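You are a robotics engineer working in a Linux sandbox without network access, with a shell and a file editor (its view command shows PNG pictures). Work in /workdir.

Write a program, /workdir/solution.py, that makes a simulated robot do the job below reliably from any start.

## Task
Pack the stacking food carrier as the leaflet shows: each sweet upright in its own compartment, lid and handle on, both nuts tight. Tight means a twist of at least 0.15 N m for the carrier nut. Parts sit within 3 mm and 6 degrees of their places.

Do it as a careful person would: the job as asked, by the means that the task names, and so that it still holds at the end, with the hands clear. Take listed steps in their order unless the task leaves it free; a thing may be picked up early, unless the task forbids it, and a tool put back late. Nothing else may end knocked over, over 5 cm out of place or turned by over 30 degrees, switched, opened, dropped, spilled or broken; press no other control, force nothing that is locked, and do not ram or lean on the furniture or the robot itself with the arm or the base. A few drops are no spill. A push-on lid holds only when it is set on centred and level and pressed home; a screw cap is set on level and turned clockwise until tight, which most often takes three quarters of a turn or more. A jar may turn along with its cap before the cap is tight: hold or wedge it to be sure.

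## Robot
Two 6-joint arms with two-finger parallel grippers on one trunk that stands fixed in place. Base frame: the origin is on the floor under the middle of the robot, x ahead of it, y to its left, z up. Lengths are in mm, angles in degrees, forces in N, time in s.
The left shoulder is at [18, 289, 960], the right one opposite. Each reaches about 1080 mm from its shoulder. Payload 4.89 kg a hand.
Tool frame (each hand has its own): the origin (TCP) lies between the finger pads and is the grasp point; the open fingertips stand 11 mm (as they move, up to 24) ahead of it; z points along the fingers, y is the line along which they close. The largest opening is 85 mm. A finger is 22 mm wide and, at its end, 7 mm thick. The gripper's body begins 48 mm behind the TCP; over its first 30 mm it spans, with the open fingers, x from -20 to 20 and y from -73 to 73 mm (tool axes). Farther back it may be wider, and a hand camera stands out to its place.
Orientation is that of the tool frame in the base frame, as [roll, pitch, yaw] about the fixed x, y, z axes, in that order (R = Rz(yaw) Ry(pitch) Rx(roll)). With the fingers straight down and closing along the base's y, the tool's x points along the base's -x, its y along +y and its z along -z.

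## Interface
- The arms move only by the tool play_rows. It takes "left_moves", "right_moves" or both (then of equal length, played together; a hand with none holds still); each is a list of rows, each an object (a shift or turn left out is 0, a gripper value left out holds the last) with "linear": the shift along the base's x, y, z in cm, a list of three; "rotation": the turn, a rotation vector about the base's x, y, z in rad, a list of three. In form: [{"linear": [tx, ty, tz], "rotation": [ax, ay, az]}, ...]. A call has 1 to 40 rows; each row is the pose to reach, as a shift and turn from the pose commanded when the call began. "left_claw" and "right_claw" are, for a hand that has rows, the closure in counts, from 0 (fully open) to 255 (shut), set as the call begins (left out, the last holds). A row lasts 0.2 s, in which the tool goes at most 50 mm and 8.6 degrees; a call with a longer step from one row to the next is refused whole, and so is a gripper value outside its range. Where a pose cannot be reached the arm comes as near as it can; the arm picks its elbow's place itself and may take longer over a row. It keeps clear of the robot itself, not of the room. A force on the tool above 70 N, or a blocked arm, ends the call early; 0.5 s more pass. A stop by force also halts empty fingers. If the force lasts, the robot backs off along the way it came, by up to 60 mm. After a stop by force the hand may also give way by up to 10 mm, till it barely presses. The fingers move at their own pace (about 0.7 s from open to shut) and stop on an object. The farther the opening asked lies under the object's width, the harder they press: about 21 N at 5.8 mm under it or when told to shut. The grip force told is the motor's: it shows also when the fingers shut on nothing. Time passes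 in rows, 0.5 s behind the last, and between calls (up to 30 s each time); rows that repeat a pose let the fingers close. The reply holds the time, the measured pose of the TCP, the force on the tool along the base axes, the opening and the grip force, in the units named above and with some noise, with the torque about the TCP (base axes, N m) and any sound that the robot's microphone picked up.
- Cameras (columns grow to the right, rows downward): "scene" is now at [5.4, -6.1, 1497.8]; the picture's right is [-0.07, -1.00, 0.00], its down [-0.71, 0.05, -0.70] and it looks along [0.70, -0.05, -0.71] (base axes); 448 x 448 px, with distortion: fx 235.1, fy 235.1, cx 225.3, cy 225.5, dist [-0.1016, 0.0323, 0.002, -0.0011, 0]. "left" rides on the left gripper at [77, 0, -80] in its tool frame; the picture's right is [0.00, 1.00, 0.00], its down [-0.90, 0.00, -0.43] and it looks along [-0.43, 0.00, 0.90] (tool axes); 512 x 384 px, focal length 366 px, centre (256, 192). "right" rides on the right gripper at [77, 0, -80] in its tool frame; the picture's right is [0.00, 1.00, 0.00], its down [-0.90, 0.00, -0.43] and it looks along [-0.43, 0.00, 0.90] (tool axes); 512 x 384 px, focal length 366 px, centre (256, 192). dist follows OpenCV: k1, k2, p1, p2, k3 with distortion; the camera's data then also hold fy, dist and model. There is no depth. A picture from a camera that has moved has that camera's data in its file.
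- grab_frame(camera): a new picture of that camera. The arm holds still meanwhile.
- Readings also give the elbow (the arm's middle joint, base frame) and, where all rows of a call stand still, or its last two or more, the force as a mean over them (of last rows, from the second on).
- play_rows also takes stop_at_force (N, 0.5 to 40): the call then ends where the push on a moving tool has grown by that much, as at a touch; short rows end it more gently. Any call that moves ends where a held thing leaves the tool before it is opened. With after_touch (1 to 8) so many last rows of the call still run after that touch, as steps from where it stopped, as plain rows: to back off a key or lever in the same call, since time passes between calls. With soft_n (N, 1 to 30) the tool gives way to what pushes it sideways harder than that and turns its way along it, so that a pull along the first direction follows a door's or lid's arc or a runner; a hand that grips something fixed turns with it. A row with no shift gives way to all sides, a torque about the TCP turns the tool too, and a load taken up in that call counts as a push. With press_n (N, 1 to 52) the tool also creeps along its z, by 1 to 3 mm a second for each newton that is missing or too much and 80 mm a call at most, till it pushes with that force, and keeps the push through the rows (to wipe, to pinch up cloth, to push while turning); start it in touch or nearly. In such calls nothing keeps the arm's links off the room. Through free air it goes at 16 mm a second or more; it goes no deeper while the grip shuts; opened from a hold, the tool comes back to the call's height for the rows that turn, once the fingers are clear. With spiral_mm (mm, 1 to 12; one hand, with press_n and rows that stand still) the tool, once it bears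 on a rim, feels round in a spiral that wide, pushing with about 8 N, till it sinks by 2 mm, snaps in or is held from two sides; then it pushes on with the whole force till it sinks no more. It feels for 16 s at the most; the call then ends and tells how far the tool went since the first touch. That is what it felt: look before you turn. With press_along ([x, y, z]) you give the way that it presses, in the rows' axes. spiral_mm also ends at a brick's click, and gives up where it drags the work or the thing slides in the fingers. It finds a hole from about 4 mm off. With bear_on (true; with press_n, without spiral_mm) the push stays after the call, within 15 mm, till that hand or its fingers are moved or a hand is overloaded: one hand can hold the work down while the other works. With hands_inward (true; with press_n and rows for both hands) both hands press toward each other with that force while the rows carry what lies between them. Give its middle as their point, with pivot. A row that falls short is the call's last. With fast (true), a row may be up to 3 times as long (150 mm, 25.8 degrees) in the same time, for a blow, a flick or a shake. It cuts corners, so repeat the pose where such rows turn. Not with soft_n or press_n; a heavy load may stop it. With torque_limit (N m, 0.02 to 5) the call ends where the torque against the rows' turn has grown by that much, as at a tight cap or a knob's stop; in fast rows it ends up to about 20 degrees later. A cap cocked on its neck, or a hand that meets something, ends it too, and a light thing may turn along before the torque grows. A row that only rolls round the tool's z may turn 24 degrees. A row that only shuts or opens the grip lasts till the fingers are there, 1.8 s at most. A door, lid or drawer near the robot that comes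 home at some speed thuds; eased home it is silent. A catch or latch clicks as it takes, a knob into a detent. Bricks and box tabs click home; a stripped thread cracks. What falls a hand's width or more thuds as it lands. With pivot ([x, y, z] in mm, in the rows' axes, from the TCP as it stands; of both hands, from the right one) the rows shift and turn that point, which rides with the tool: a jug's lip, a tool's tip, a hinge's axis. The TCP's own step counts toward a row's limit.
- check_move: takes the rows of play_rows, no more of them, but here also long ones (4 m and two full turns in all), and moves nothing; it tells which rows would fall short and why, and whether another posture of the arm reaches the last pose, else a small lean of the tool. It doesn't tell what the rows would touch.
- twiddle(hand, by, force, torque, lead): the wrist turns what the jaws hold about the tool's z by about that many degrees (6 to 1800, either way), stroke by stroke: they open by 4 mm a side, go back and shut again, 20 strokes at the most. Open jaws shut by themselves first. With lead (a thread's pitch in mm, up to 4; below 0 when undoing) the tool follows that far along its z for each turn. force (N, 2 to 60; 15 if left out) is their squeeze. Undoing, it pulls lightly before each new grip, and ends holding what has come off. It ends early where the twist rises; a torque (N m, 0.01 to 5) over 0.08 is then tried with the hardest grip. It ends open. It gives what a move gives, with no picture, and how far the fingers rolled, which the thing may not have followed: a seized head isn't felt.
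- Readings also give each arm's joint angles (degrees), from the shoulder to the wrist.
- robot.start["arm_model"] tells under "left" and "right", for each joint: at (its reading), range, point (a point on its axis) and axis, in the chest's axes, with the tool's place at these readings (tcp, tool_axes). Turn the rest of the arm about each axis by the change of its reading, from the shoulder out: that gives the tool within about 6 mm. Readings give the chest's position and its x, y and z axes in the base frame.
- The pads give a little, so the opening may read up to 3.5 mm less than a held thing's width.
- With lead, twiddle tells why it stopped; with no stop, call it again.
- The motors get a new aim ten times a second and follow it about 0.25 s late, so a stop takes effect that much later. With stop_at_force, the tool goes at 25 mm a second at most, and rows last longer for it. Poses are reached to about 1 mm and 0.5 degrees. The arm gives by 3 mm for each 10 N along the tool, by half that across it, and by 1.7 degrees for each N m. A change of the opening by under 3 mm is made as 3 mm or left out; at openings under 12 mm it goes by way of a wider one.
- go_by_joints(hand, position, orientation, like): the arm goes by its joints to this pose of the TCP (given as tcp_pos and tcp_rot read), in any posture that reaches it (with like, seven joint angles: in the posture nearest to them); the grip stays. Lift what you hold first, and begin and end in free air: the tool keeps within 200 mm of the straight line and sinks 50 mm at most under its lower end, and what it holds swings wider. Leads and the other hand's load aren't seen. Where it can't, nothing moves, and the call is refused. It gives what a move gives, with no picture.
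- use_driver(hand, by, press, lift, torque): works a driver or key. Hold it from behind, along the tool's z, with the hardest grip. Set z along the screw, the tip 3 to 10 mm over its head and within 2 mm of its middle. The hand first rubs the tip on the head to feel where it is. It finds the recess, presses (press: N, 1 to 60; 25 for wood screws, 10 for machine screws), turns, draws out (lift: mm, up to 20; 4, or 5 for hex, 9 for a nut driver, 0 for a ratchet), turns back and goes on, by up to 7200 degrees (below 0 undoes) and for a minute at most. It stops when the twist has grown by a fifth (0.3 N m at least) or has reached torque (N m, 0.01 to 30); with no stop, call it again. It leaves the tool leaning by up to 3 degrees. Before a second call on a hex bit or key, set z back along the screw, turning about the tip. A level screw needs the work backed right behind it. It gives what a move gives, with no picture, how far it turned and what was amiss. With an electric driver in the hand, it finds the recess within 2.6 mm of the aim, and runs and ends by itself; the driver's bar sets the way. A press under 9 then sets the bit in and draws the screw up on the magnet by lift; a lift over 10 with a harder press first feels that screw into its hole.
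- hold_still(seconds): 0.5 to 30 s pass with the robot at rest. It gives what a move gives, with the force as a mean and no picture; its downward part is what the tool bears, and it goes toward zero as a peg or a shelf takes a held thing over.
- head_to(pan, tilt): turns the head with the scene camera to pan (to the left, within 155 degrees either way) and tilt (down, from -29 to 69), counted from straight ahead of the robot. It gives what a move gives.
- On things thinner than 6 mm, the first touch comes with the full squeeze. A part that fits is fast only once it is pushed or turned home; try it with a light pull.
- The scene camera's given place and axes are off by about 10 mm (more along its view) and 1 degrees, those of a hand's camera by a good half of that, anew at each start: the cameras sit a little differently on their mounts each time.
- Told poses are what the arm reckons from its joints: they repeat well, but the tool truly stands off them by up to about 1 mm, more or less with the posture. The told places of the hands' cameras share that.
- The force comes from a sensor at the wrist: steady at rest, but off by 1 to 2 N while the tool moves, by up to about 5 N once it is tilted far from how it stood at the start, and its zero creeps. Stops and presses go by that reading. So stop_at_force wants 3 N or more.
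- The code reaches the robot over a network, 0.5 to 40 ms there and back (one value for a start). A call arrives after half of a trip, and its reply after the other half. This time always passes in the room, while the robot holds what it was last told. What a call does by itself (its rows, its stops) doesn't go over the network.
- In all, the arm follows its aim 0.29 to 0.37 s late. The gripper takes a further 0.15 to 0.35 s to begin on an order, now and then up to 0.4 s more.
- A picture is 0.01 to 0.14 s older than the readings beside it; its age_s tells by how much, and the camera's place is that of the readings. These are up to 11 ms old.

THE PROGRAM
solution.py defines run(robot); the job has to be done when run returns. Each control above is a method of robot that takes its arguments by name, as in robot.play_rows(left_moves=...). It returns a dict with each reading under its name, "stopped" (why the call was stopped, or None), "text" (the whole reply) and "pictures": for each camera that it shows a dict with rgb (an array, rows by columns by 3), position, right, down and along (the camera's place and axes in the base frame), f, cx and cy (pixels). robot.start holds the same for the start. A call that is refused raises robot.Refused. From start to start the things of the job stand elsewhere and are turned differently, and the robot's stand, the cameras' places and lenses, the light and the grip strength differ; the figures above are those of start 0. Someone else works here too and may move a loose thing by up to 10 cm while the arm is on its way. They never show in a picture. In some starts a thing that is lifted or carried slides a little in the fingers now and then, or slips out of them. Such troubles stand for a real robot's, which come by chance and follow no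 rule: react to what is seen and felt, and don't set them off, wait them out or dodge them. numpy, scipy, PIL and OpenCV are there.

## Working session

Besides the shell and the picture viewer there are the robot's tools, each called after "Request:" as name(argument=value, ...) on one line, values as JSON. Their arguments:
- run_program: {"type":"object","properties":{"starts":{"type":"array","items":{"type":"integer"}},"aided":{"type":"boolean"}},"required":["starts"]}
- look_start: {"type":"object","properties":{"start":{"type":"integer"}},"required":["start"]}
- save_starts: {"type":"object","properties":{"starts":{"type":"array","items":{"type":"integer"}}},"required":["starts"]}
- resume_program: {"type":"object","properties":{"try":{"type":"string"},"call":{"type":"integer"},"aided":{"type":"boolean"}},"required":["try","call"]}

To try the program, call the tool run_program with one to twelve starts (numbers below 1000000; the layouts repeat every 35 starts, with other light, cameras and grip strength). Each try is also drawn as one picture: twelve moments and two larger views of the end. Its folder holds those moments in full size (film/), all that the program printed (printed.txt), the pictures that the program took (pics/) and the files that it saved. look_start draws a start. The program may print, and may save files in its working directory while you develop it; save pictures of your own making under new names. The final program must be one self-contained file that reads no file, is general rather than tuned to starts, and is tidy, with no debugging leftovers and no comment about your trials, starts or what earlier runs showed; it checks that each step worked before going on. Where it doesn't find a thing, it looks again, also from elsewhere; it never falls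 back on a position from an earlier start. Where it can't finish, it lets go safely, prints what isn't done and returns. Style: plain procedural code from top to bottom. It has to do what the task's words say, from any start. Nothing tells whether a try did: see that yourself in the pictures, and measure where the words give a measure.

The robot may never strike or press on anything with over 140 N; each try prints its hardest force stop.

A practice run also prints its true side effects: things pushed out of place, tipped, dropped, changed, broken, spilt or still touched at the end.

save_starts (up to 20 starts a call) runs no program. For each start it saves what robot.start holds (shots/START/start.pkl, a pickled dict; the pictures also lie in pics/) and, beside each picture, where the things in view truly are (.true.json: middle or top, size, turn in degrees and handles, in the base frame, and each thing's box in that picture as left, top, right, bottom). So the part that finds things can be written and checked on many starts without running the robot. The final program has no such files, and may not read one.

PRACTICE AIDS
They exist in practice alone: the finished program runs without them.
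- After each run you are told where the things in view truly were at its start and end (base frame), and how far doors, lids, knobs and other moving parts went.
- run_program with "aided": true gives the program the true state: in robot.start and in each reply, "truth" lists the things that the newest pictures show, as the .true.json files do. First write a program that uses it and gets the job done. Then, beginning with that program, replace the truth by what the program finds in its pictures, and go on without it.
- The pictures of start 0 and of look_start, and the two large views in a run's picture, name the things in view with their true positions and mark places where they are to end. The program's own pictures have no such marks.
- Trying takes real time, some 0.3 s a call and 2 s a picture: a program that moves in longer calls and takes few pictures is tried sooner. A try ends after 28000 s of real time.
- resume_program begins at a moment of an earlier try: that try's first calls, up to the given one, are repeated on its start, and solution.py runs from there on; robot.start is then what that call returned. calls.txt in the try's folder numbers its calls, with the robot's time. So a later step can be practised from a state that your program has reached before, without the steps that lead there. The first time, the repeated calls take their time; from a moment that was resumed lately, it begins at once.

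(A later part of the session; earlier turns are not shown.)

Request:
run_program(starts=[113,115,116,117,118,119,120,121,122,123,124,125])

```text
start 113: the program ran to its end; ended at 1288 s after 556 calls; force stops 0; side effects: none; picture: runs/035_start113/film.png
truly, at the start (base frame, mm): carrier frame middle [814.0, 11.0, 803.0], turned -16.0 degrees; blue carrier tin middle [754.0, 261.0, 746.0], turned -53.0 degrees; yellow carrier tin middle [772.0, 392.0, 746.0], turned -53.0 degrees; white carrier tin middle [896.0, 241.0, 746.0], turned -53.0 degrees; carrier lid middle [915.0, 372.0, 738.0], turned -98.0 degrees; carrier handle middle [966.0, -261.0, 751.0], turned -90.0 degrees; green jelly mould middle [743.0, -197.0, 738.0], turned -90.0 degrees; green jelly mould middle [743.0, -263.0, 738.0], turned -90.0 degrees; green jelly mould middle [753.0, -361.0, 738.0], turned -15.0 degrees; green jelly mould middle [806.0, -395.0, 738.0], turned 6.0 degrees; pink jelly mould middle [811.0, -197.0, 738.0], turned -90.0 degrees; pink jelly mould middle [811.0, -263.0, 738.0], turned -90.0 degrees; pink jelly mould middle [732.0, -452.0, 734.0], turned 170.0 degrees; pink jelly mould middle [868.0, -460.0, 734.0], turned 36.0 degrees; layer cake middle [888.0, -211.0, 737.0], turned -90.0 degrees; layer cake middle [888.0, -303.0, 737.0], turned -90.0 degrees
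truly, at the end (base frame, mm): carrier frame middle [768.0, 21.0, 803.0], turned -18.0 degrees; blue carrier tin middle [768.0, 21.0, 750.0], turned -18.0 degrees; yellow carrier tin middle [768.0, 21.0, 794.0], turned -19.0 degrees; white carrier tin middle [768.0, 21.0, 838.0], turned -19.0 degrees; carrier lid middle [769.0, 21.0, 868.0], turned -130.0 degrees; carrier handle middle [768.0, 21.0, 891.0], turned -18.0 degrees; carrier nut middle [701.0, 43.0, 877.0], turned 68.0 degrees; carrier nut middle [836.0, -1.0, 877.0], turned -6.0 degrees
Trouble: the handle slipped.
The carrier is packed and both nuts are tight.

start 115: the program ran to its end; ended at 1452 s after 615 calls; force stops 0; side effects: none; picture: runs/035_start115/film.png
truly, at the start (base frame, mm): carrier frame middle [706.0, 110.0, 803.0], turned 172.0 degrees; blue carrier tin middle [694.0, 363.0, 746.0], turned -43.0 degrees; yellow carrier tin middle [690.0, 495.0, 746.0], turned -43.0 degrees; white carrier tin middle [837.0, 367.0, 746.0], turned -43.0 degrees; carrier lid middle [834.0, 499.0, 738.0], turned -88.0 degrees; carrier handle middle [866.0, -161.0, 751.0], turned -90.0 degrees; green jelly mould middle [643.0, -97.0, 738.0], turned -90.0 degrees; green jelly mould middle [618.0, -307.0, 738.0], turned -49.0 degrees; green jelly mould middle [643.0, -229.0, 738.0], turned -90.0 degrees; green jelly mould middle [855.0, -283.0, 738.0], turned 6.0 degrees; pink jelly mould middle [711.0, -97.0, 738.0], turned -90.0 degrees; pink jelly mould middle [711.0, -163.0, 738.0], turned -90.0 degrees; pink jelly mould middle [720.0, -273.0, 738.0], turned 178.0 degrees; pink jelly mould middle [715.0, -362.0, 734.0], turned 32.0 degrees; layer cake middle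 [788.0, -111.0, 737.0], turned -90.0 degrees; layer cake middle [783.0, -216.0, 737.0], turned -122.0 degrees
truly, at the end (base frame, mm): carrier frame middle [695.0, 115.0, 803.0], turned 167.0 degrees; blue carrier tin middle [696.0, 114.0, 750.0], turned -13.0 degrees; yellow carrier tin middle [696.0, 115.0, 794.0], turned -14.0 degrees; white carrier tin middle [695.0, 114.0, 838.0], turned -14.0 degrees; carrier lid middle [696.0, 113.0, 868.0], turned -115.0 degrees; carrier handle middle [696.0, 114.0, 891.0], turned 166.0 degrees; carrier nut middle [764.0, 98.0, 877.0], turned 178.0 degrees; carrier nut middle [626.0, 131.0, 877.0], turned 57.0 degrees; brown tin tray middle [764.0, 431.0, 726.0], turned -88.0 degrees
Trouble: the fingers missed the pink jelly.
The carrier is packed and both nuts are tight.

start 116: the program ran to its end; ended at 1270 s after 538 calls; force stops 0; side effects: none; picture: runs/035_start116/film.png
truly, at the start (base frame, mm): carrier frame middle [808.0, 32.0, 803.0], turned -86.0 degrees; blue carrier tin middle [728.0, 278.0, 746.0], turned -37.0 degrees; yellow carrier tin middle [709.0, 409.0, 746.0], turned -37.0 degrees; white carrier tin middle [870.0, 298.0, 746.0], turned -37.0 degrees; carrier lid middle [852.0, 429.0, 738.0], turned -82.0 degrees; carrier handle middle [916.0, -211.0, 751.0], turned -90.0 degrees; green jelly mould middle [693.0, -147.0, 738.0], turned -90.0 degrees; green jelly mould middle [693.0, -213.0, 738.0], turned -90.0 degrees; green jelly mould middle [718.0, -408.0, 734.0], turned 152.0 degrees; green jelly mould middle [678.0, -304.0, 738.0], turned 152.0 degrees; pink jelly mould middle [761.0, -147.0, 738.0], turned -90.0 degrees; pink jelly mould middle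 [785.0, -205.0, 738.0], turned -2.0 degrees; pink jelly mould middle [761.0, -279.0, 738.0], turned -90.0 degrees; pink jelly mould middle [801.0, -356.0, 738.0], turned -111.0 degrees; layer cake middle [838.0, -161.0, 737.0], turned -90.0 degrees; layer cake middle [846.0, -280.0, 737.0], turned -25.0 degrees
truly, at the end (base frame, mm): carrier frame middle [787.0, 14.0, 803.0], turned -89.0 degrees; blue carrier tin middle [786.0, 14.0, 750.0], turned -89.0 degrees; yellow carrier tin middle [787.0, 14.0, 794.0], turned -89.0 degrees; white carrier tin middle [787.0, 14.0, 838.0], turned -90.0 degrees; carrier lid middle [787.0, 15.0, 868.0], turned -125.0 degrees; carrier handle middle [787.0, 13.0, 891.0], turned -89.0 degrees; carrier nut middle [786.0, 85.0, 877.0], turned -50.0 degrees; carrier nut middle [788.0, -57.0, 877.0], turned -125.0 degrees
The carrier is packed and both nuts are tight.

start 117: the program ran to its end; ended at 1261 s after 559 calls; force stops 0; side effects: none; picture: runs/035_start117/film.png
truly, at the start (base frame, mm): carrier frame middle [762.0, 48.0, 803.0], turned -125.0 degrees; blue carrier tin middle [719.0, 328.0, 746.0], turned -65.0 degrees; yellow carrier tin middle [764.0, 452.0, 746.0], turned -65.0 degrees; white carrier tin middle [854.0, 279.0, 746.0], turned -65.0 degrees; carrier lid middle [900.0, 403.0, 738.0], turned -110.0 degrees; carrier handle middle [916.0, -211.0, 751.0], turned -90.0 degrees; green jelly mould middle [693.0, -147.0, 738.0], turned -90.0 degrees; green jelly mould middle [804.0, -412.0, 734.0], turned 141.0 degrees; green jelly mould middle [909.0, -408.0, 734.0], turned 91.0 degrees; green jelly mould middle [684.0, -238.0, 738.0], turned -120.0 degrees;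 pink jelly mould middle [761.0, -147.0, 738.0], turned -90.0 degrees; pink jelly mould middle [735.0, -411.0, 734.0], turned -67.0 degrees; pink jelly mould middle [768.0, -268.0, 738.0], turned -75.0 degrees; pink jelly mould middle [733.0, -337.0, 738.0], turned 179.0 degrees; layer cake middle [838.0, -161.0, 737.0], turned -90.0 degrees; layer cake middle [838.0, -253.0, 737.0], turned -90.0 degrees
truly, at the end (base frame, mm): carrier frame middle [764.0, 5.0, 803.0], turned -152.0 degrees; blue carrier tin middle [765.0, 5.0, 750.0], turned 28.0 degrees; yellow carrier tin middle [764.0, 5.0, 794.0], turned -152.0 degrees; white carrier tin middle [765.0, 5.0, 838.0], turned 28.0 degrees; carrier lid middle [765.0, 4.0, 868.0], turned -170.0 degrees; carrier handle middle [765.0, 6.0, 891.0], turned -152.0 degrees; carrier nut middle [701.0, -28.0, 877.0], turned -30.0 degrees; carrier nut middle [827.0, 38.0, 876.0], turned 49.0 degrees
The carrier is packed and both nuts are tight.

start 118: the program ran to its end; ended at 1147 s after 496 calls; force stops 0; side effects: none; picture: runs/035_start118/film.png
truly, at the start (base frame, mm): carrier frame middle [710.0, 40.0, 803.0], turned 128.0 degrees; blue carrier tin middle [658.0, 299.0, 746.0], turned -53.0 degrees; yellow carrier tin middle [677.0, 430.0, 746.0], turned -53.0 degrees; white carrier tin middle [801.0, 279.0, 746.0], turned -53.0 degrees; carrier lid middle [819.0, 410.0, 738.0], turned -98.0 degrees; carrier handle middle [866.0, -211.0, 751.0], turned -90.0 degrees; green jelly mould middle [643.0, -147.0, 738.0], turned -90.0 degrees; green jelly mould middle [684.0, -220.0, 738.0], turned 66.0 degrees; green jelly mould middle [621.0, -244.0, 738.0], turned 116.0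 degrees; green jelly mould middle [643.0, -345.0, 738.0], turned -90.0 degrees; pink jelly mould middle [711.0, -147.0, 738.0], turned -90.0 degrees; pink jelly mould middle [739.0, -218.0, 738.0], turned -7.0 degrees; pink jelly mould middle [727.0, -292.0, 738.0], turned -36.0 degrees; pink jelly mould middle [824.0, -405.0, 734.0], turned -136.0 degrees; layer cake middle [788.0, -161.0, 737.0], turned -90.0 degrees; layer cake middle [788.0, -253.0, 737.0], turned -90.0 degrees
truly, at the end (base frame, mm): carrier frame middle [711.0, 41.0, 803.0], turned 128.0 degrees; blue carrier tin middle [710.0, 41.0, 750.0], turned -52.0 degrees; yellow carrier tin middle [711.0, 41.0, 794.0], turned -53.0 degrees; white carrier tin middle [711.0, 41.0, 838.0], turned -53.0 degrees; carrier lid middle [712.0, 41.0, 868.0], turned -134.0 degrees; carrier handle middle [711.0, 41.0, 891.0], turned 128.0 degrees; carrier nut middle [754.0, -16.0, 877.0], turned -30.0 degrees; carrier nut middle [667.0, 97.0, 877.0], turned -166.0 degrees; brown tin tray middle [739.0, 354.0, 726.0], turned -98.0 degrees
The carrier is packed and both nuts are tight.

start 119: the program ran to its end; ended at 1204 s after 515 calls; force stops 0; side effects: none; picture: runs/035_start119/film.png
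truly, at the start (base frame, mm): carrier frame middle [854.0, -77.0, 803.0], turned -24.0 degrees; blue carrier tin middle [753.0, 152.0, 746.0], turned -42.0 degrees; yellow carrier tin middle [747.0, 284.0, 746.0], turned -42.0 degrees; white carrier tin middle [897.0, 158.0, 746.0], turned -42.0 degrees; carrier lid middle [891.0, 290.0, 738.0], turned -87.0 degrees; carrier handle middle [902.0, -299.0, 751.0], turned -89.0 degrees; green jelly mould middle [678.0, -240.0, 738.0], turned -89.0 degrees; green jelly mould middle [686.0, -379.0, 738.0], turned -91.0 degrees; green jelly mould middle [723.0, -506.0, 734.0], turned 143.0 degrees; green jelly mould middle [682.0, -438.0, 738.0], turned -89.0 degrees; pink jelly mould middle [746.0, -239.0, 738.0], turned -89.0 degrees; pink jelly mould middle [747.0, -304.0, 738.0], turned -89.0 degrees; pink jelly mould middle [762.0, -354.0, 738.0], turned 86.0 degrees; pink jelly mould middle [794.0, -450.0, 738.0], turned 27.0 degrees; layer cake middle [823.0, -251.0, 737.0], turned -89.0 degrees; layer cake middle [825.0, -343.0, 737.0], turned -89.0 degrees
truly, at the end (base frame, mm): carrier frame middle [742.0, -19.0, 803.0], turned -20.0 degrees; blue carrier tin middle [743.0, -19.0, 750.0], turned -20.0 degrees; yellow carrier tin middle [743.0, -18.0, 794.0], turned -20.0 degrees; white carrier tin middle [743.0, -18.0, 838.0], turned -20.0 degrees; carrier lid middle [743.0, -18.0, 868.0], turned -106.0 degrees; carrier handle middle [742.0, -19.0, 891.0], turned -21.0 degrees; carrier nut middle [809.0, -43.0, 877.0], turned -168.0 degrees; carrier nut middle [675.0, 5.0, 877.0], turned 165.0 degrees
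The carrier is packed and both nuts are tight.

start 120: the program ran to its end; ended at 1215 s after 508 calls; force stops 0; side effects: none; picture: runs/035_start120/film.png
truly, at the start (base frame, mm): carrier frame middle [662.0, 48.0, 803.0], turned 61.0 degrees; blue carrier tin middle [676.0, 314.0, 746.0], turned -43.0 degrees; yellow carrier tin middle [672.0, 446.0, 746.0], turned -43.0 degrees; white carrier tin middle [820.0, 319.0, 746.0], turned -43.0 degrees; carrier lid middle [816.0, 451.0, 738.0], turned -88.0 degrees; carrier handle middle [866.0, -201.0, 751.0], turned -91.0 degrees; green jelly mould middle [644.0, -133.0, 738.0], turned -91.0 degrees; green jelly mould middle [618.0, -200.0, 738.0], turned -89.0 degrees; green jelly mould middle [705.0, -270.0, 738.0], turned -107.0 degrees; green jelly mould middle [625.0, -411.0, 734.0], turned -169.0 degrees; pink jelly mould middle [712.0, -134.0, 738.0], turned -91.0 degrees; pink jelly mould middle [711.0, -200.0, 738.0], turned -91.0 degrees; pink jelly mould middle [733.0, -408.0, 734.0], turned 135.0 degrees; pink jelly mould middle [615.0, -325.0, 738.0], turned 85.0 degrees; layer cake middle [789.0, -150.0, 737.0], turned -91.0 degrees; layer cake middle [808.0, -229.0, 737.0], turned -136.0 degrees
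truly, at the end (base frame, mm): carrier frame middle [671.0, 44.0, 803.0], turned 52.0 degrees; blue carrier tin middle [672.0, 44.0, 750.0], turned 52.0 degrees; yellow carrier tin middle [672.0, 44.0, 794.0], turned -128.0 degrees; white carrier tin middle [671.0, 44.0, 838.0], turned 52.0 degrees; carrier lid middle [672.0, 43.0, 868.0], turned -125.0 degrees; carrier handle middle [671.0, 44.0, 891.0], turned -128.0 degrees; carrier nut middle [627.0, -11.0, 877.0], turned -139.0 degrees; carrier nut middle [715.0, 100.0, 877.0], turned -21.0 degrees; brown tin tray middle [746.0, 383.0, 726.0], turned -88.0 degrees
The carrier is packed and both nuts are tight.

start 121: the program ran to its end; ended at 1306 s after 544 calls; force stops 0; side effects: none; picture: runs/035_start121/film.png
truly, at the start (base frame, mm): carrier frame middle [736.0, 20.0, 803.0], turned -58.0 degrees; blue carrier tin middle [711.0, 253.0, 746.0], turned -52.0 degrees; yellow carrier tin middle [727.0, 384.0, 746.0], turned -52.0 degrees; white carrier tin middle [854.0, 236.0, 746.0], turned -52.0 degrees; carrier lid middle [870.0, 367.0, 738.0], turned -97.0 degrees; carrier handle middle [866.0, -211.0, 751.0], turned -90.0 degrees; green jelly mould middle [643.0, -147.0, 738.0], turned -90.0 degrees; green jelly mould middle [643.0, -213.0, 738.0], turned -90.0 degrees; green jelly mould middle [625.0, -343.0, 738.0], turned 171.0 degrees; green jelly mould middle [682.0, -437.0, 734.0], turned 42.0 degrees; pink jelly mould middle [711.0, -147.0, 738.0], turned -90.0 degrees; pink jelly mould middle [711.0, -213.0, 738.0], turned -90.0 degrees; pink jelly mould middle [750.0, -412.0, 734.0], turned 64.0 degrees; pink jelly mould middle [692.0, -337.0, 738.0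], turned 96.0 degrees; layer cake middle [788.0, -161.0, 737.0], turned -90.0 degrees; layer cake middle [853.0, -338.0, 737.0], turned -87.0 degrees
truly, at the end (base frame, mm): carrier frame middle [735.0, 20.0, 803.0], turned -58.0 degrees; blue carrier tin middle [735.0, 20.0, 750.0], turned -58.0 degrees; yellow carrier tin middle [734.0, 20.0, 794.0], turned -58.0 degrees; white carrier tin middle [736.0, 20.0, 838.0], turned -58.0 degrees; carrier lid middle [736.0, 21.0, 868.0], turned -123.0 degrees; carrier handle middle [736.0, 19.0, 891.0], turned 122.0 degrees; carrier nut middle [697.0, 80.0, 877.0], turned 29.0 degrees
Trouble: the fingers met something at the green jelly.
The carrier is packed and both nuts are tight.

start 122: the program ran to its end; ended at 1210 s after 523 calls; force stops 0; side effects: none; picture: runs/035_start122/film.png
truly, at the start (base frame, mm): carrier frame middle [708.0, 50.0, 803.0], turned 33.0 degrees; blue carrier tin middle [694.0, 296.0, 746.0], turned -58.0 degrees; yellow carrier tin middle [724.0, 425.0, 746.0], turned -58.0 degrees; white carrier tin middle [835.0, 264.0, 746.0], turned -58.0 degrees; carrier lid middle [864.0, 393.0, 738.0], turned -103.0 degrees; carrier handle middle [870.0, -198.0, 751.0], turned -91.0 degrees; green jelly mould middle [648.0, -132.0, 738.0], turned -91.0 degrees; green jelly mould middle [658.0, -293.0, 738.0], turned 92.0 degrees; green jelly mould middle [654.0, -412.0, 734.0], turned -87.0 degrees; green jelly mould middle [812.0, -334.0, 738.0], turned -35.0 degrees; pink jelly mould middle [716.0, -132.0, 738.0], turned -91.0 degrees; pink jelly mould middle [715.0, -198.0, 738.0], turned -91.0 degrees; pink jelly mould middle [715.0, -264.0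, 738.0], turned -91.0 degrees; pink jelly mould middle [703.0, -350.0, 738.0], turned -79.0 degrees; layer cake middle [793.0, -147.0, 737.0], turned -91.0 degrees; layer cake middle [775.0, -247.0, 737.0], turned 111.0 degrees
truly, at the end (base frame, mm): carrier frame middle [720.0, 11.0, 803.0], turned -3.0 degrees; blue carrier tin middle [720.0, 10.0, 750.0], turned -4.0 degrees; yellow carrier tin middle [719.0, 10.0, 794.0], turned 176.0 degrees; white carrier tin middle [720.0, 12.0, 838.0], turned -4.0 degrees; carrier lid middle [720.0, 12.0, 868.0], turned -165.0 degrees; carrier handle middle [720.0, 11.0, 891.0], turned 177.0 degrees; carrier nut middle [649.0, 15.0, 877.0], turned 15.0 degrees
The carrier is packed and both nuts are tight.

start 123: the program ran to its end; ended at 1254 s after 543 calls; force stops 0; side effects: none; picture: runs/035_start123/film.png
truly, at the start (base frame, mm): carrier frame middle [809.0, 32.0, 803.0], turned -67.0 degrees; blue carrier tin middle [752.0, 316.0, 746.0], turned -48.0 degrees; yellow carrier tin middle [758.0, 447.0, 746.0], turned -48.0 degrees; white carrier tin middle [896.0, 309.0, 746.0], turned -48.0 degrees; carrier lid middle [902.0, 441.0, 738.0], turned -93.0 degrees; carrier handle middle [966.0, -211.0, 751.0], turned -90.0 degrees; green jelly mould middle [743.0, -147.0, 738.0], turned -90.0 degrees; green jelly mould middle [743.0, -213.0, 738.0], turned -90.0 degrees; green jelly mould middle [859.0, -408.0, 734.0], turned 106.0 degrees; green jelly mould middle [762.0, -411.0, 734.0], turned 17.0 degrees; pink jelly mould middle [811.0, -147.0, 738.0], turned -90.0 degrees; pink jelly mould middle [811.0, -213.0, 738.0], turned -90.0 degrees; pink jelly mould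 middle [834.0, -285.0, 738.0], turned 75.0 degrees; pink jelly mould middle [745.0, -346.0, 738.0], turned -77.0 degrees; layer cake middle [888.0, -161.0, 737.0], turned -90.0 degrees; layer cake middle [888.0, -253.0, 737.0], turned -90.0 degrees
truly, at the end (base frame, mm): carrier frame middle [790.0, 32.0, 803.0], turned -69.0 degrees; blue carrier tin middle [790.0, 32.0, 750.0], turned -70.0 degrees; yellow carrier tin middle [790.0, 32.0, 794.0], turned -70.0 degrees; white carrier tin middle [790.0, 32.0, 838.0], turned -69.0 degrees; carrier lid middle [790.0, 31.0, 868.0], turned -129.0 degrees; carrier handle middle [791.0, 32.0, 891.0], turned -69.0 degrees; carrier nut middle [764.0, 98.0, 877.0], turned 46.0 degrees
Trouble: the handle slipped.
The carrier is packed and both nuts are tight.

start 124: the program ran to its end; ended at 1213 s after 515 calls; force stops 0; side effects: none; picture: runs/035_start124/film.png
truly, at the start (base frame, mm): carrier frame middle [672.0, -14.0, 803.0], turned 75.0 degrees; blue carrier tin middle [704.0, 228.0, 746.0], turned -29.0 degrees; yellow carrier tin middle [668.0, 355.0, 746.0], turned -29.0 degrees; white carrier tin middle [842.0, 267.0, 746.0], turned -29.0 degrees; carrier lid middle [807.0, 394.0, 738.0], turned -74.0 degrees; carrier handle middle [850.0, -247.0, 751.0], turned -89.0 degrees; green jelly mould middle [625.0, -189.0, 738.0], turned -89.0 degrees; green jelly mould middle [627.0, -255.0, 738.0], turned -89.0 degrees; green jelly mould middle [628.0, -321.0, 738.0], turned -89.0 degrees; green jelly mould middle [782.0, -456.0, 734.0], turned 65.0 degrees; pink jelly mould middle [693.0, -187.0, 738.0], turned -89.0 degrees; pink jelly mould middle [695.0, -253.0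, 738.0], turned -89.0 degrees; pink jelly mould middle [634.0, -385.0, 738.0], turned -112.0 degrees; pink jelly mould middle [707.0, -353.0, 738.0], turned -57.0 degrees; layer cake middle [771.0, -199.0, 737.0], turned -89.0 degrees; layer cake middle [773.0, -291.0, 737.0], turned -89.0 degrees
truly, at the end (base frame, mm): carrier frame middle [675.0, -14.0, 803.0], turned 71.0 degrees; blue carrier tin middle [675.0, -14.0, 750.0], turned 70.0 degrees; yellow carrier tin middle [675.0, -14.0, 794.0], turned -110.0 degrees; white carrier tin middle [675.0, -14.0, 838.0], turned -110.0 degrees; carrier lid middle [676.0, -14.0, 868.0], turned -122.0 degrees; carrier handle middle [676.0, -14.0, 891.0], turned -109.0 degrees; carrier nut middle [699.0, 53.0, 877.0], turned 11.0 degrees; carrier nut middle [651.0, -81.0, 877.0], turned 157.0 degrees; brown sweets tray middle [733.0, -285.0, 726.0], turned -89.0 degrees
The carrier is packed and both nuts are tight.

start 125: the program ran to its end; ended at 1323 s after 573 calls; force stops 0; side effects: none; picture: runs/035_start125/film.png
truly, at the start (base frame, mm): carrier frame middle [880.0, -31.0, 803.0], turned -154.0 degrees; blue carrier tin middle [703.0, 213.0, 746.0], turned -48.0 degrees; yellow carrier tin middle [710.0, 345.0, 746.0], turned -48.0 degrees; white carrier tin middle [847.0, 205.0, 746.0], turned -48.0 degrees; carrier lid middle [854.0, 337.0, 738.0], turned -93.0 degrees; carrier handle middle [916.0, -311.0, 751.0], turned -90.0 degrees; green jelly mould middle [693.0, -247.0, 738.0], turned -90.0 degrees; green jelly mould middle [682.0, -441.0, 738.0], turned -86.0 degrees; green jelly mould middle [667.0, -378.0, 738.0], turned 52.0 degrees; green jelly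 mould middle [667.0, -513.0, 734.0], turned 45.0 degrees; pink jelly mould middle [761.0, -247.0, 738.0], turned -90.0 degrees; pink jelly mould middle [761.0, -313.0, 738.0], turned -90.0 degrees; pink jelly mould middle [761.0, -379.0, 738.0], turned -90.0 degrees; pink jelly mould middle [810.0, -513.0, 734.0], turned -4.0 degrees; layer cake middle [838.0, -261.0, 737.0], turned -90.0 degrees; layer cake middle [838.0, -353.0, 737.0], turned -90.0 degrees
truly, at the end (base frame, mm): carrier frame middle [770.0, -37.0, 803.0], turned -156.0 degrees; blue carrier tin middle [770.0, -37.0, 750.0], turned 24.0 degrees; yellow carrier tin middle [771.0, -37.0, 794.0], turned 24.0 degrees; white carrier tin middle [770.0, -37.0, 838.0], turned 24.0 degrees; carrier lid middle [770.0, -37.0, 868.0], turned -112.0 degrees; carrier handle middle [771.0, -37.0, 891.0], turned 23.0 degrees; carrier nut middle [705.0, -65.0, 877.0], turned -1.0 degrees
Trouble: the fingers missed the pink jelly.
Trouble: the handle slipped.
The carrier is packed and both nuts are tight.
```

```bash
cd /workdir && python tmp/check.py '035_*' && cp tmp/a.png tmp/check035.png; ls runs/035_start113 runs/035_start113/pics | head -30; ls runs/035_start113/pics | wc -l; grep -n -i -E "left the|stopp" runs/035_start113/calls.txt | head -40; cat tmp/check.py
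```

```text
runs/035_start113:
calls.txt
film
film.png
pics
printed.txt
solution.py

runs/035_start113/pics:
000_left.json
000_left.png
000_right.json
000_right.png
000_scene.json
000_scene.png
003_left.json
003_left.png
006_left.json
006_left.png
009_left.json
009_left.png
011_left.json
011_left.png
014_left.json
014_left.png
016_left.json
016_left.png
019_left.json
019_left.png
023_right.json
272
# check.py glob: for each run, the last carrier picture of each tier and the last picture
import sys,glob,json,cv2,numpy as np
rows=[]
for d in sorted(sum((glob.glob('/workdir/runs/'+a) for a in sys.argv[1:]),[])):
    P=[]
    for f in sorted(glob.glob(d+'/pics/*_[lr]*.json'),key=lambda f:int(f.split('/')[-1].split('_')[0])):
        if 'true' in f: continue
        j=json.load(open(f));R=np.column_stack([j['right'],j['down'],j['along']]);c=np.array(j['position'])
        ray=R@np.array([0,-0.1085,0.9941]) ; P.append((f,c,R,ray))
    pairs=[]
    for a,b in zip(P,P[1:]):
        if a[0][-7:]!=b[0][-7:] or a[2][:,0]@b[2][:,0]>0.3: continue
        t,*_=np.linalg.lstsq(np.column_stack([a[3],-b[3]]),b[1]-a[1],rcond=None);x=a[1]+t[0]*a[3]
        if np.linalg.norm(x-b[1]-t[1]*b[3])<5 and t.max()<400: pairs.append((x,a,b))
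    end=pairs[-1][0];ims=[]
    def crop(x,v,r):
        l=(x-v[1])@v[2];px=l[:2]/l[2]*365.7+[256,192];s=int(2*r*365.7/l[2])
        im=cv2.getRectSubPix(cv2.imread(v[0][:-4]+'png'),(s,s),tuple(px.tolist()))
        return cv2.resize((255*(im/255.)**0.7).astype(np.uint8),(150,150),interpolation=cv2.INTER_AREA)
    for z in (772,816,860):
        c=[crop(x,min(a,b,key=lambda v:v[3][2]),66) for x,a,b in pairs if abs(x[2]-z)<20 and np.hypot(*(x-end)[:2])<60]
        if z==860:
            red=[(lambda h:(((h[...,0]<5)|(h[...,0]>170))&(h[...,1]>50)).mean())(cv2.cvtColor(i,cv2.COLOR_BGR2HSV))>0.3 for i in c]
            c=c[:red.index(True)+1]
        ims.append(c[-2])
    ims.append(crop(end+[0,0,10],pairs[-1][2],92))
    row=np.hstack(ims);cv2.putText(row,d.split('start')[-1],(2,16),0,0.55,(0,255,255),2);rows.append(row)
if len(rows)%2: rows.append(rows[0]*0)
cv2.imwrite('/workdir/tmp/a.png',np.vstack([np.hstack(rows[i:i+2]) for i in range(0,len(rows),2)]))
```

View /workdir/tmp/check035.png

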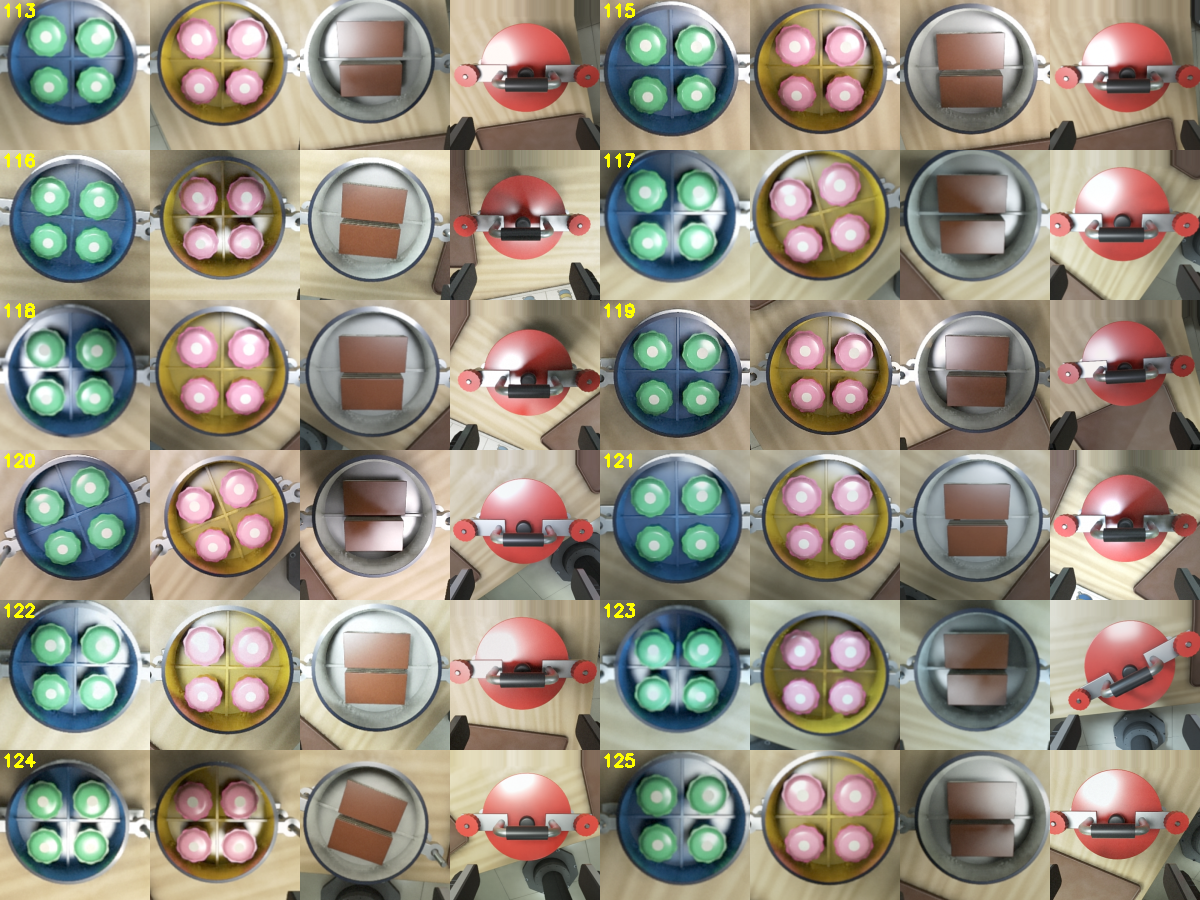

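```bash
cd /workdir && head -c 900 runs/035_start113/calls.txt; echo; cat runs/035_start113/printed.txt; cat runs/035_start113/pics/003_left.json | head -c 600; echo; cat tmp/v.py | head -40; for s in 113 123 125; do echo $s; grep -n -E "claw.{1,4}136" runs/035_start$s/calls.txt | cut -c1-160; done
```

```text
1 1.7 s play_rows
2 3.6 s play_rows
3 3.6 s grab_frame
4 6.5 s play_rows
5 6.6 s grab_frame
6 12.9 s play_rows
7 13.0 s grab_frame
8 16.7 s play_rows
9 16.7 s grab_frame
10 20.5 s play_rows
11 20.5 s grab_frame
12 25.2 s play_rows
13 25.3 s grab_frame
14 28.2 s play_rows
15 28.2 s grab_frame
16 31.9 s play_rows
17 34.5 s play_rows
18 34.6 s grab_frame
19 37.5 s play_rows
20 37.5 s grab_frame
21 44.5 s play_rows
22 44.6 s grab_frame
23 48.3 s play_rows
24 48.3 s grab_frame
25 52.0 s play_rows
26 52.1 s grab_frame
27 88.2 s play_rows
28 88.2 s grab_frame
29 89.6 s play_rows
30 92.6 s play_rows
31 94.1 s play_rows
32 96.3 s play_rows
33 97.8 s play_rows
34 99.2 s play_rows
35 100.5 s play_rows
36 103.8 s play_rows
37 108.1 s play_rows
38 108.2 s grab_frame
39 114.3 s play_rows
40 114.3 s grab_frame
41 120.1 s play_rows
42 120.1 s grab_frame
43 121.9 s play_rows
44 123.9 s play_rows
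45 125.4
Trouble: the handle slipped.
The carrier is packed and both nuts are tight.
{"position": [671.6, 332.8, 1148.6], "right": [0.3516, 0.9362, 0.0019], "down": [0.8462, -0.3186, 0.427], "along": [0.4003, -0.1485, -0.9042], "f": 365.7, "cx": 256.0, "cy": 192.0, "age_s": 0.022}
# v.py run scale cols calls... (a-b for ranges) -> tmp/a.png
import sys,cv2,numpy as np,glob,pickle,os
d=glob.glob('/workdir/runs/'+sys.argv[1])[0];sc,cols=float(sys.argv[2]),int(sys.argv[3]);ims=[]
for a in sys.argv[4:]:
    lo,hi=(a.split('-')*2)[:2]
    for n in range(int(lo),int(hi)+1):
        f=f'{d}/view_{n}.pkl'
        if not os.path.exists(f): continue
        s=pickle.load(open(f,'rb'));im=np.asarray(s['picture']['rgb'],np.uint8)[::-1,::-1,::-1]
        im=cv2.resize(im,None,fx=sc,fy=sc,interpolation=cv2.INTER_CUBIC if sc>1 else cv2.INTER_AREA).copy()
        cv2.putText(im,f"{n} {s['hand']}",(3,14),0,0.5,(0,255,255),1);ims.append(im)
while len(ims)%cols: ims.append(np.zeros_like(ims[0]))
cv2.imwrite('/workdir/tmp/a.png',np.vstack([np.hstack(ims[i:i+cols]) for i in range(0,len(ims),cols)]))
113
123
125
```

```bash
cd /workdir && cat > tmp/hp.py <<'E'
# hp.py run first last: sheet of the program's pictures by index from the end
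import sys,glob,cv2,numpy as np
d=glob.glob('/workdir/runs/'+sys.argv[1])[0]
fs=sorted(glob.glob(d+'/pics/*_[lr]*.png'),key=lambda f:int(f.split('/')[-1].split('_')[0]))
ims=[]
for f in fs[int(sys.argv[2]):int(sys.argv[3])]:
    im=cv2.resize(cv2.imread(f),(200,150),interpolation=cv2.INTER_AREA);cv2.putText(im,f.split('/')[-1][:-4],(2,14),0,0.5,(0,255,255),1);ims.append(im)
while len(ims)%6: ims.append(ims[0]*0)
cv2.imwrite(sys.argv[4],np.vstack([np.hstack(ims[i:i+6]) for i in range(0,len(ims),6)]))
E
for s in 113 123 125; do python tmp/hp.py 035_start$s -48 -24 tmp/h$s.png; done; python -c "
import cv2,numpy as np
cv2.imwrite('tmp/a.png',np.vstack([cv2.imread(f'tmp/h{s}.png')[:450] for s in (113,123,125)]))"
```

```text
(no output)
```

View /workdir/tmp/a.png

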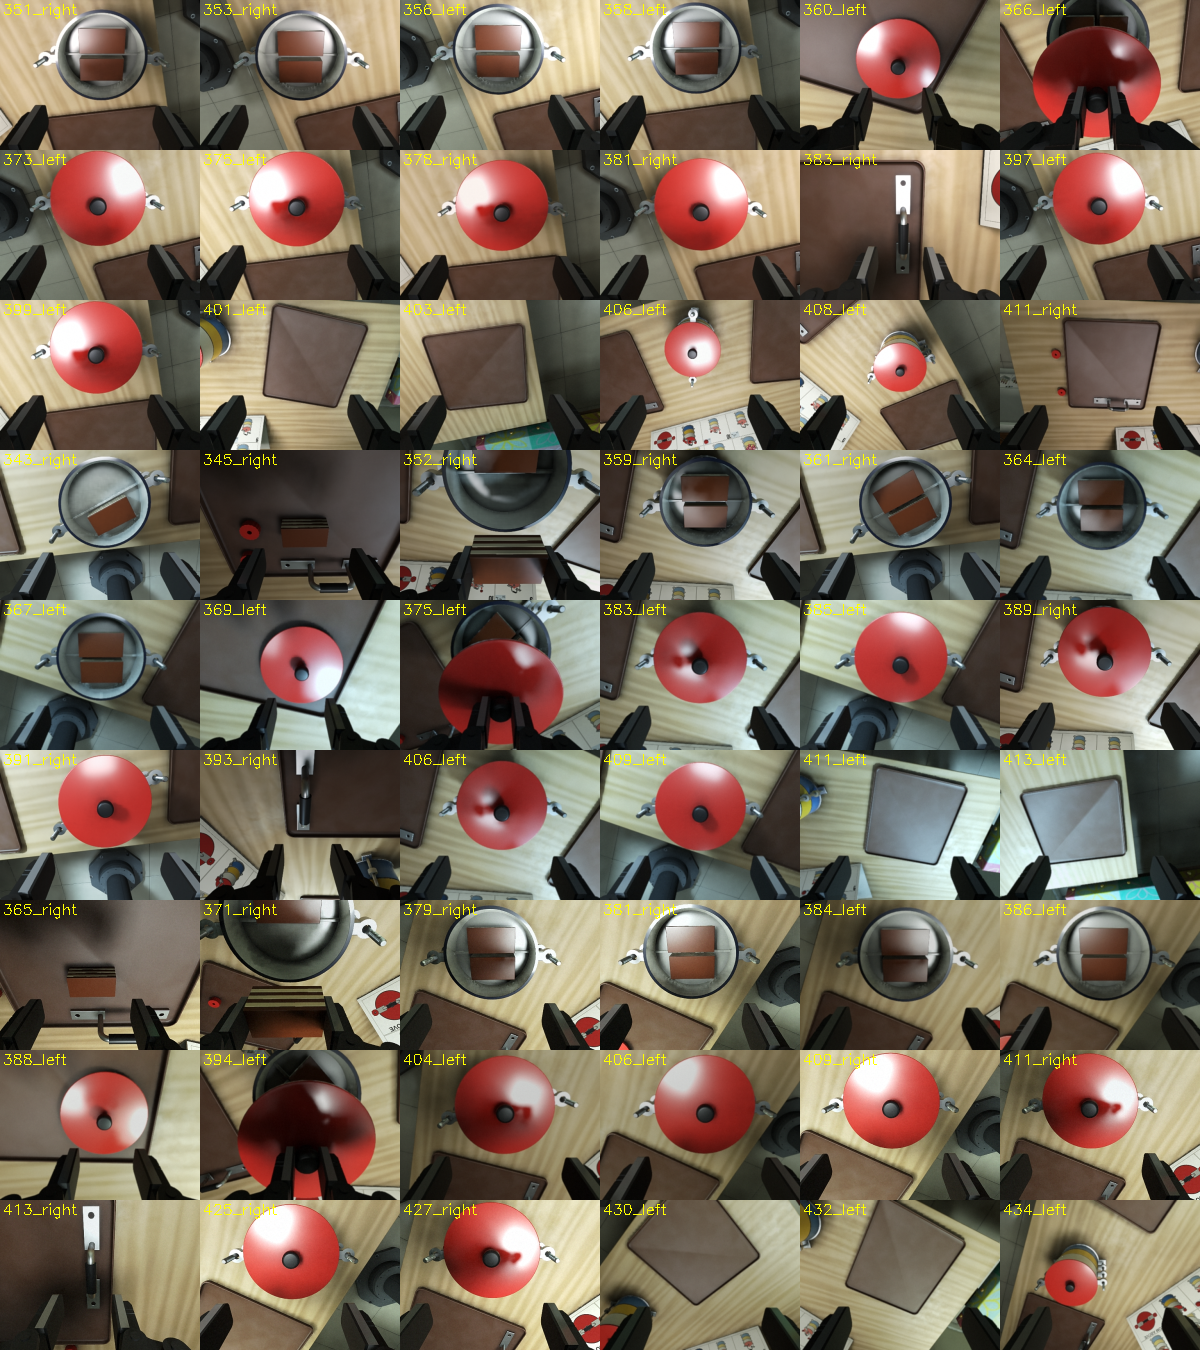

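```bash
cd /workdir && sed -n 382,397p runs/035_start113/calls.txt; echo; sed -n 392,406p runs/035_start123/calls.txt; echo; sed -n 412,425p runs/035_start125/calls.txt; cat > solution.py <<'E'
def run(robot):
    s = robot.start
    print(s.get("stopped"), {k: s[k] for k in s if k.startswith("right_") and "joint" not in k and "elbow" not in k})
    print(s["text"][:200], "...", s["text"][-300:])
    raise SystemExit("probe only")
E
```

```text
382 872.7 s play_rows
383 875.3 s play_rows
384 876.8 s play_rows
385 877.8 s play_rows
386 881.3 s play_rows
387 881.4 s grab_frame
388 887.3 s play_rows
389 887.3 s grab_frame
390 892.6 s play_rows
391 892.6 s grab_frame
392 894.6 s play_rows
393 896.7 s play_rows
394 897.9 s play_rows
395 903.2 s play_rows
396 903.2 s grab_frame
397 905.9 s play_rows

392 888.7 s play_rows
393 890.0 s play_rows
394 891.0 s play_rows
395 893.6 s play_rows
396 893.6 s grab_frame
397 898.7 s play_rows
398 898.7 s grab_frame
399 903.7 s play_rows
400 903.8 s grab_frame
401 905.6 s play_rows
402 907.7 s play_rows
403 908.9 s play_rows
404 913.5 s play_rows
405 913.6 s grab_frame
406 916.0 s play_rows

412 930.4 s play_rows
413 930.4 s grab_frame
414 935.3 s play_rows
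415 935.3 s grab_frame
416 937.2 s play_rows
417 939.2 s play_rows
418 940.6 s play_rows
419 944.4 s play_rows
420 944.4 s grab_frame
421 946.7 s play_rows
422 948.5 s play_rows
423 949.3 s play_rows
424 951.3 s play_rows
425 952.5 s play_rows
```

```bash
cd /workdir && python - <<'E'
import glob
for s,p in ((113,383),(123,393),(125,413)):
    d=f'runs/035_start{s}'
    L=open(d+'/calls.txt').read().split('\n')
    g=[i for i,l in enumerate(L) if 'grab' in l]
    fs=sorted(int(f.split('/')[-1].split('_')[0]) for f in glob.glob(d+'/pics/*_[lr]*.png'))[2:]
    print(s,len(g),len(fs),len(L),fs[-1])
    k=fs.index(p)
    print('\n'.join(L[g[k]:g[k+1]+1]))
E
```

```text
113 133 133 557 609
338 786.3 s grab_frame
339 788.2 s play_rows
340 789.1 s play_rows
341 789.9 s play_rows
342 792.0 s play_rows
343 793.5 s play_rows
344 794.6 s play_rows
345 798.1 s play_rows
346 799.0 s play_rows
347 799.9 s play_rows
348 801.2 s play_rows
349 802.0 s play_rows
350 805.5 s play_rows
351 809.6 s play_rows
352 809.6 s grab_frame
123 131 131 544 595
348 799.1 s grab_frame
349 800.9 s play_rows
350 801.8 s play_rows
351 803.8 s play_rows
352 805.2 s play_rows
353 806.7 s play_rows
354 809.5 s play_rows
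355 810.4 s play_rows
356 811.2 s play_rows
357 813.0 s play_rows
358 813.9 s play_rows
359 817.9 s play_rows
360 821.3 s play_rows
361 821.4 s grab_frame
125 140 140 574 626
368 841.8 s grab_frame
369 843.6 s play_rows
370 845.6 s play_rows
371 847.1 s play_rows
372 848.4 s play_rows
373 852.8 s play_rows
374 853.6 s play_rows
375 854.5 s play_rows
376 855.7 s play_rows
377 856.5 s play_rows
378 859.7 s play_rows
379 859.7 s grab_frame
```

```bash
cd /workdir && cat > solution.py <<'E'
def run(robot):
    s = robot.start
    print(s.get("stopped"), {k: s[k] for k in s if k.startswith("right_") and "joint" not in k and "elbow" not in k})
    print(s["text"][:200], "...", s["text"][-300:])
    r = robot.grab_frame(camera="right")
    print([t for t in r.get("truth", []) if "handle" in str(t.get("name", t))[:40]])
    raise RuntimeError("probe only")
E
```

```text
(no output)
```

Request:
resume_program(try="035_start113", call=344, aided=true)

```text
start 113: the program crashed; ended at 795 s after 1 calls; force stops 0; side effects: none; picture: runs/036_start113/film.png
truly, at the start (base frame, mm): carrier frame middle [814.0, 11.0, 803.0], turned -16.0 degrees; blue carrier tin middle [754.0, 261.0, 746.0], turned -53.0 degrees; yellow carrier tin middle [772.0, 392.0, 746.0], turned -53.0 degrees; white carrier tin middle [896.0, 241.0, 746.0], turned -53.0 degrees; carrier lid middle [915.0, 372.0, 738.0], turned -98.0 degrees; carrier handle middle [966.0, -261.0, 751.0], turned -90.0 degrees; green jelly mould middle [743.0, -197.0, 738.0], turned -90.0 degrees; green jelly mould middle [743.0, -263.0, 738.0], turned -90.0 degrees; green jelly mould middle [753.0, -361.0, 738.0], turned -15.0 degrees; green jelly mould middle [806.0, -395.0,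 738.0], turned 6.0 degrees; pink jelly mould middle [811.0, -197.0, 738.0], turned -90.0 degrees; pink jelly mould middle [811.0, -263.0, 738.0], turned -90.0 degrees; pink jelly mould middle [732.0, -452.0, 734.0], turned 170.0 degrees; pink jelly mould middle [868.0, -460.0, 734.0], turned 36.0 degrees; layer cake middle [888.0, -211.0, 737.0], turned -90.0 degrees; layer cake middle [888.0, -303.0, 737.0], turned -90.0 degrees
truly, at the end (base frame, mm): carrier frame middle [768.0, 18.0, 803.0], turned -16.0 degrees; blue carrier tin middle [767.0, 17.0, 750.0], turned -15.0 degrees; yellow carrier tin middle [767.0, 18.0, 794.0], turned -16.0 degrees; white carrier tin middle [768.0, 18.0, 838.0], turned -16.0 degrees; carrier lid middle [769.0, 18.0, 868.0], turned -127.0 degrees; carrier handle middle [965.0, -260.0, 751.0], turned -90.0 degrees; carrier nut middle [800.0, -459.0, 727.0], turned -14.0 degrees; brown sweets tray middle [848.0, -296.0, 726.0], turned -90.0 degrees; carrier leaflet middle [1169.0, -38.0, 853.0], turned -85.0 degrees
stopped in row 4 (right hand): the held thing left the tool; the commanded pose is now the measured one {'right_tcp_pos': [951.2, -255.3, 921.2], 'right_tcp_rot': [179.6, -9.9, 90.2], 'right_force': [0.8, 0.7, -0.4], 'right_wrist_torque': [-0.05, 0.12, 0.0], 'right_gripper_width': 0.0, 'right_gripper_force': 22.2}
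time: 794.6
left_tcp_pos: [460.1, 420.1, 1048.9]
left_tcp_rot: [179.9, 0.1, -180.0]
left_force: [0.0, -0.6, -0.7]
left_wrist_torque: [0.07, 0.0, -0.01]
left_gripper_width: 84.0
left_gripper_force: 0.2 ... ight joints allow a turn about the tool's z of: [80.0, -260.0]
chest position: [0.2, 0.1, 960.0]
chest axes: [[1.0, 0.0001, 0.0], [-0.0001, 1.0, 0.0], [0.0, 0.0, 1.0]]
head pan, tilt: [-0.2, 42.6]
stopped in row 4 (right hand): the held thing left the tool; the commanded pose is now the measured one
[{'name': 'carrier handle', 'centre': [965.0, -260.0, 751.0], 'size': [164.0, 22.0, 55.0], 'yaw': -90.0, 'tilt': 0, 'foot_top_z': [724.0, 779.0]}]
Traceback (most recent call last):
  File "solution.py", line 7, in run
    raise RuntimeError("probe only")
RuntimeError: probe only
```

Request:
resume_program(try="035_start123", call=353, aided=true)

```text
start 123: the program crashed; ended at 807 s after 1 calls; force stops 0; side effects: none; picture: runs/037_start123/film.png
truly, at the start (base frame, mm): carrier frame middle [809.0, 32.0, 803.0], turned -67.0 degrees; blue carrier tin middle [752.0, 316.0, 746.0], turned -48.0 degrees; yellow carrier tin middle [758.0, 447.0, 746.0], turned -48.0 degrees; white carrier tin middle [896.0, 309.0, 746.0], turned -48.0 degrees; carrier lid middle [902.0, 441.0, 738.0], turned -93.0 degrees; carrier handle middle [966.0, -211.0, 751.0], turned -90.0 degrees; green jelly mould middle [743.0, -147.0, 738.0], turned -90.0 degrees; green jelly mould middle [743.0, -213.0, 738.0], turned -90.0 degrees; green jelly mould middle [859.0, -408.0, 734.0], turned 106.0 degrees; green jelly mould middle [762.0, -411.0, 734.0], turned 17.0 degrees; pink jelly mould middle [811.0, -147.0, 738.0], turned -90.0 degrees; pink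 jelly mould middle [811.0, -213.0, 738.0], turned -90.0 degrees; pink jelly mould middle [834.0, -285.0, 738.0], turned 75.0 degrees; pink jelly mould middle [745.0, -346.0, 738.0], turned -77.0 degrees; layer cake middle [888.0, -161.0, 737.0], turned -90.0 degrees; layer cake middle [888.0, -253.0, 737.0], turned -90.0 degrees
truly, at the end (base frame, mm): carrier frame middle [791.0, 33.0, 803.0], turned -68.0 degrees; blue carrier tin middle [791.0, 32.0, 750.0], turned -69.0 degrees; yellow carrier tin middle [791.0, 33.0, 794.0], turned -69.0 degrees; white carrier tin middle [791.0, 32.0, 838.0], turned -68.0 degrees; carrier lid middle [791.0, 32.0, 868.0], turned -129.0 degrees; carrier handle middle [968.0, -212.0, 751.0], turned -90.0 degrees; pink jelly mould middle [761.0, 46.0, 790.0], turned 173.0 degrees; layer cake middle [773.0, 24.0, 833.0], turned -68.0 degrees; brown sweets tray middle [848.0, -246.0, 726.0], turned -90.0 degrees; carrier leaflet middle [1179.0, 53.0, 853.0], turned -72.0 degrees
stopped in row 5 (right hand): the held thing left the tool; the commanded pose is now the measured one {'right_tcp_pos': [949.9, -227.7, 946.6], 'right_tcp_rot': [-179.8, 20.1, -90.4], 'right_force': [-0.6, 1.0, -0.6], 'right_wrist_torque': [-0.1, -0.1, -0.05], 'right_gripper_width': 0.0, 'right_gripper_force': 19.7}
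time: 806.7
left_tcp_pos: [460.6, 420.4, 1048.6]
left_tcp_rot: [-179.9, 0.0, 179.7]
left_force: [0.4, 0.3, 0.9]
left_wrist_torque: [-0.05, 0.04, 0.03]
left_gripper_width: 84.8
left_gripper_force: 0.1
 ... ight joints allow a turn about the tool's z of: [260.0, -80.0]
chest position: [-0.0, 0.1, 960.0]
chest axes: [[1.0, 0.0, -0.0001], [0.0, 1.0, 0.0], [0.0001, 0.0, 1.0]]
head pan, tilt: [3.9, 30.4]
stopped in row 5 (right hand): the held thing left the tool; the commanded pose is now the measured one
[{'name': 'carrier handle', 'centre': [968.0, -212.0, 751.0], 'size': [164.0, 22.0, 55.0], 'yaw': -90.0, 'tilt': 0, 'foot_top_z': [724.0, 779.0]}]
Traceback (most recent call last):
  File "solution.py", line 7, in run
    raise RuntimeError("probe only")
RuntimeError: probe only
```

```bash
cd /workdir && cp solution.py tmp/probe.py && cp final_034.py solution.py
```

```text
(no output)
```

```bash
cd /workdir && cat > solution.py <<'E'
def run(robot):
    def show(s):
        print(s.get("stopped"), {k[6:]: s[k] for k in s if k.startswith("right_") and "joint" not in k and "elbow" not in k})
        r = robot.grab_frame(camera="right")
        print([(t["centre"], t["yaw"], t["tilt"]) for t in r.get("truth", []) if "handle" in t["name"]])
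    show(robot.start)
    for dz in (1.0, 1.0, 1.0, 2.0, 4.0):
        show(robot.play_rows(right_moves=[{"linear": [0, 0, dz]}]))
    raise RuntimeError("probe only")
E
```

```text
(no output)
```

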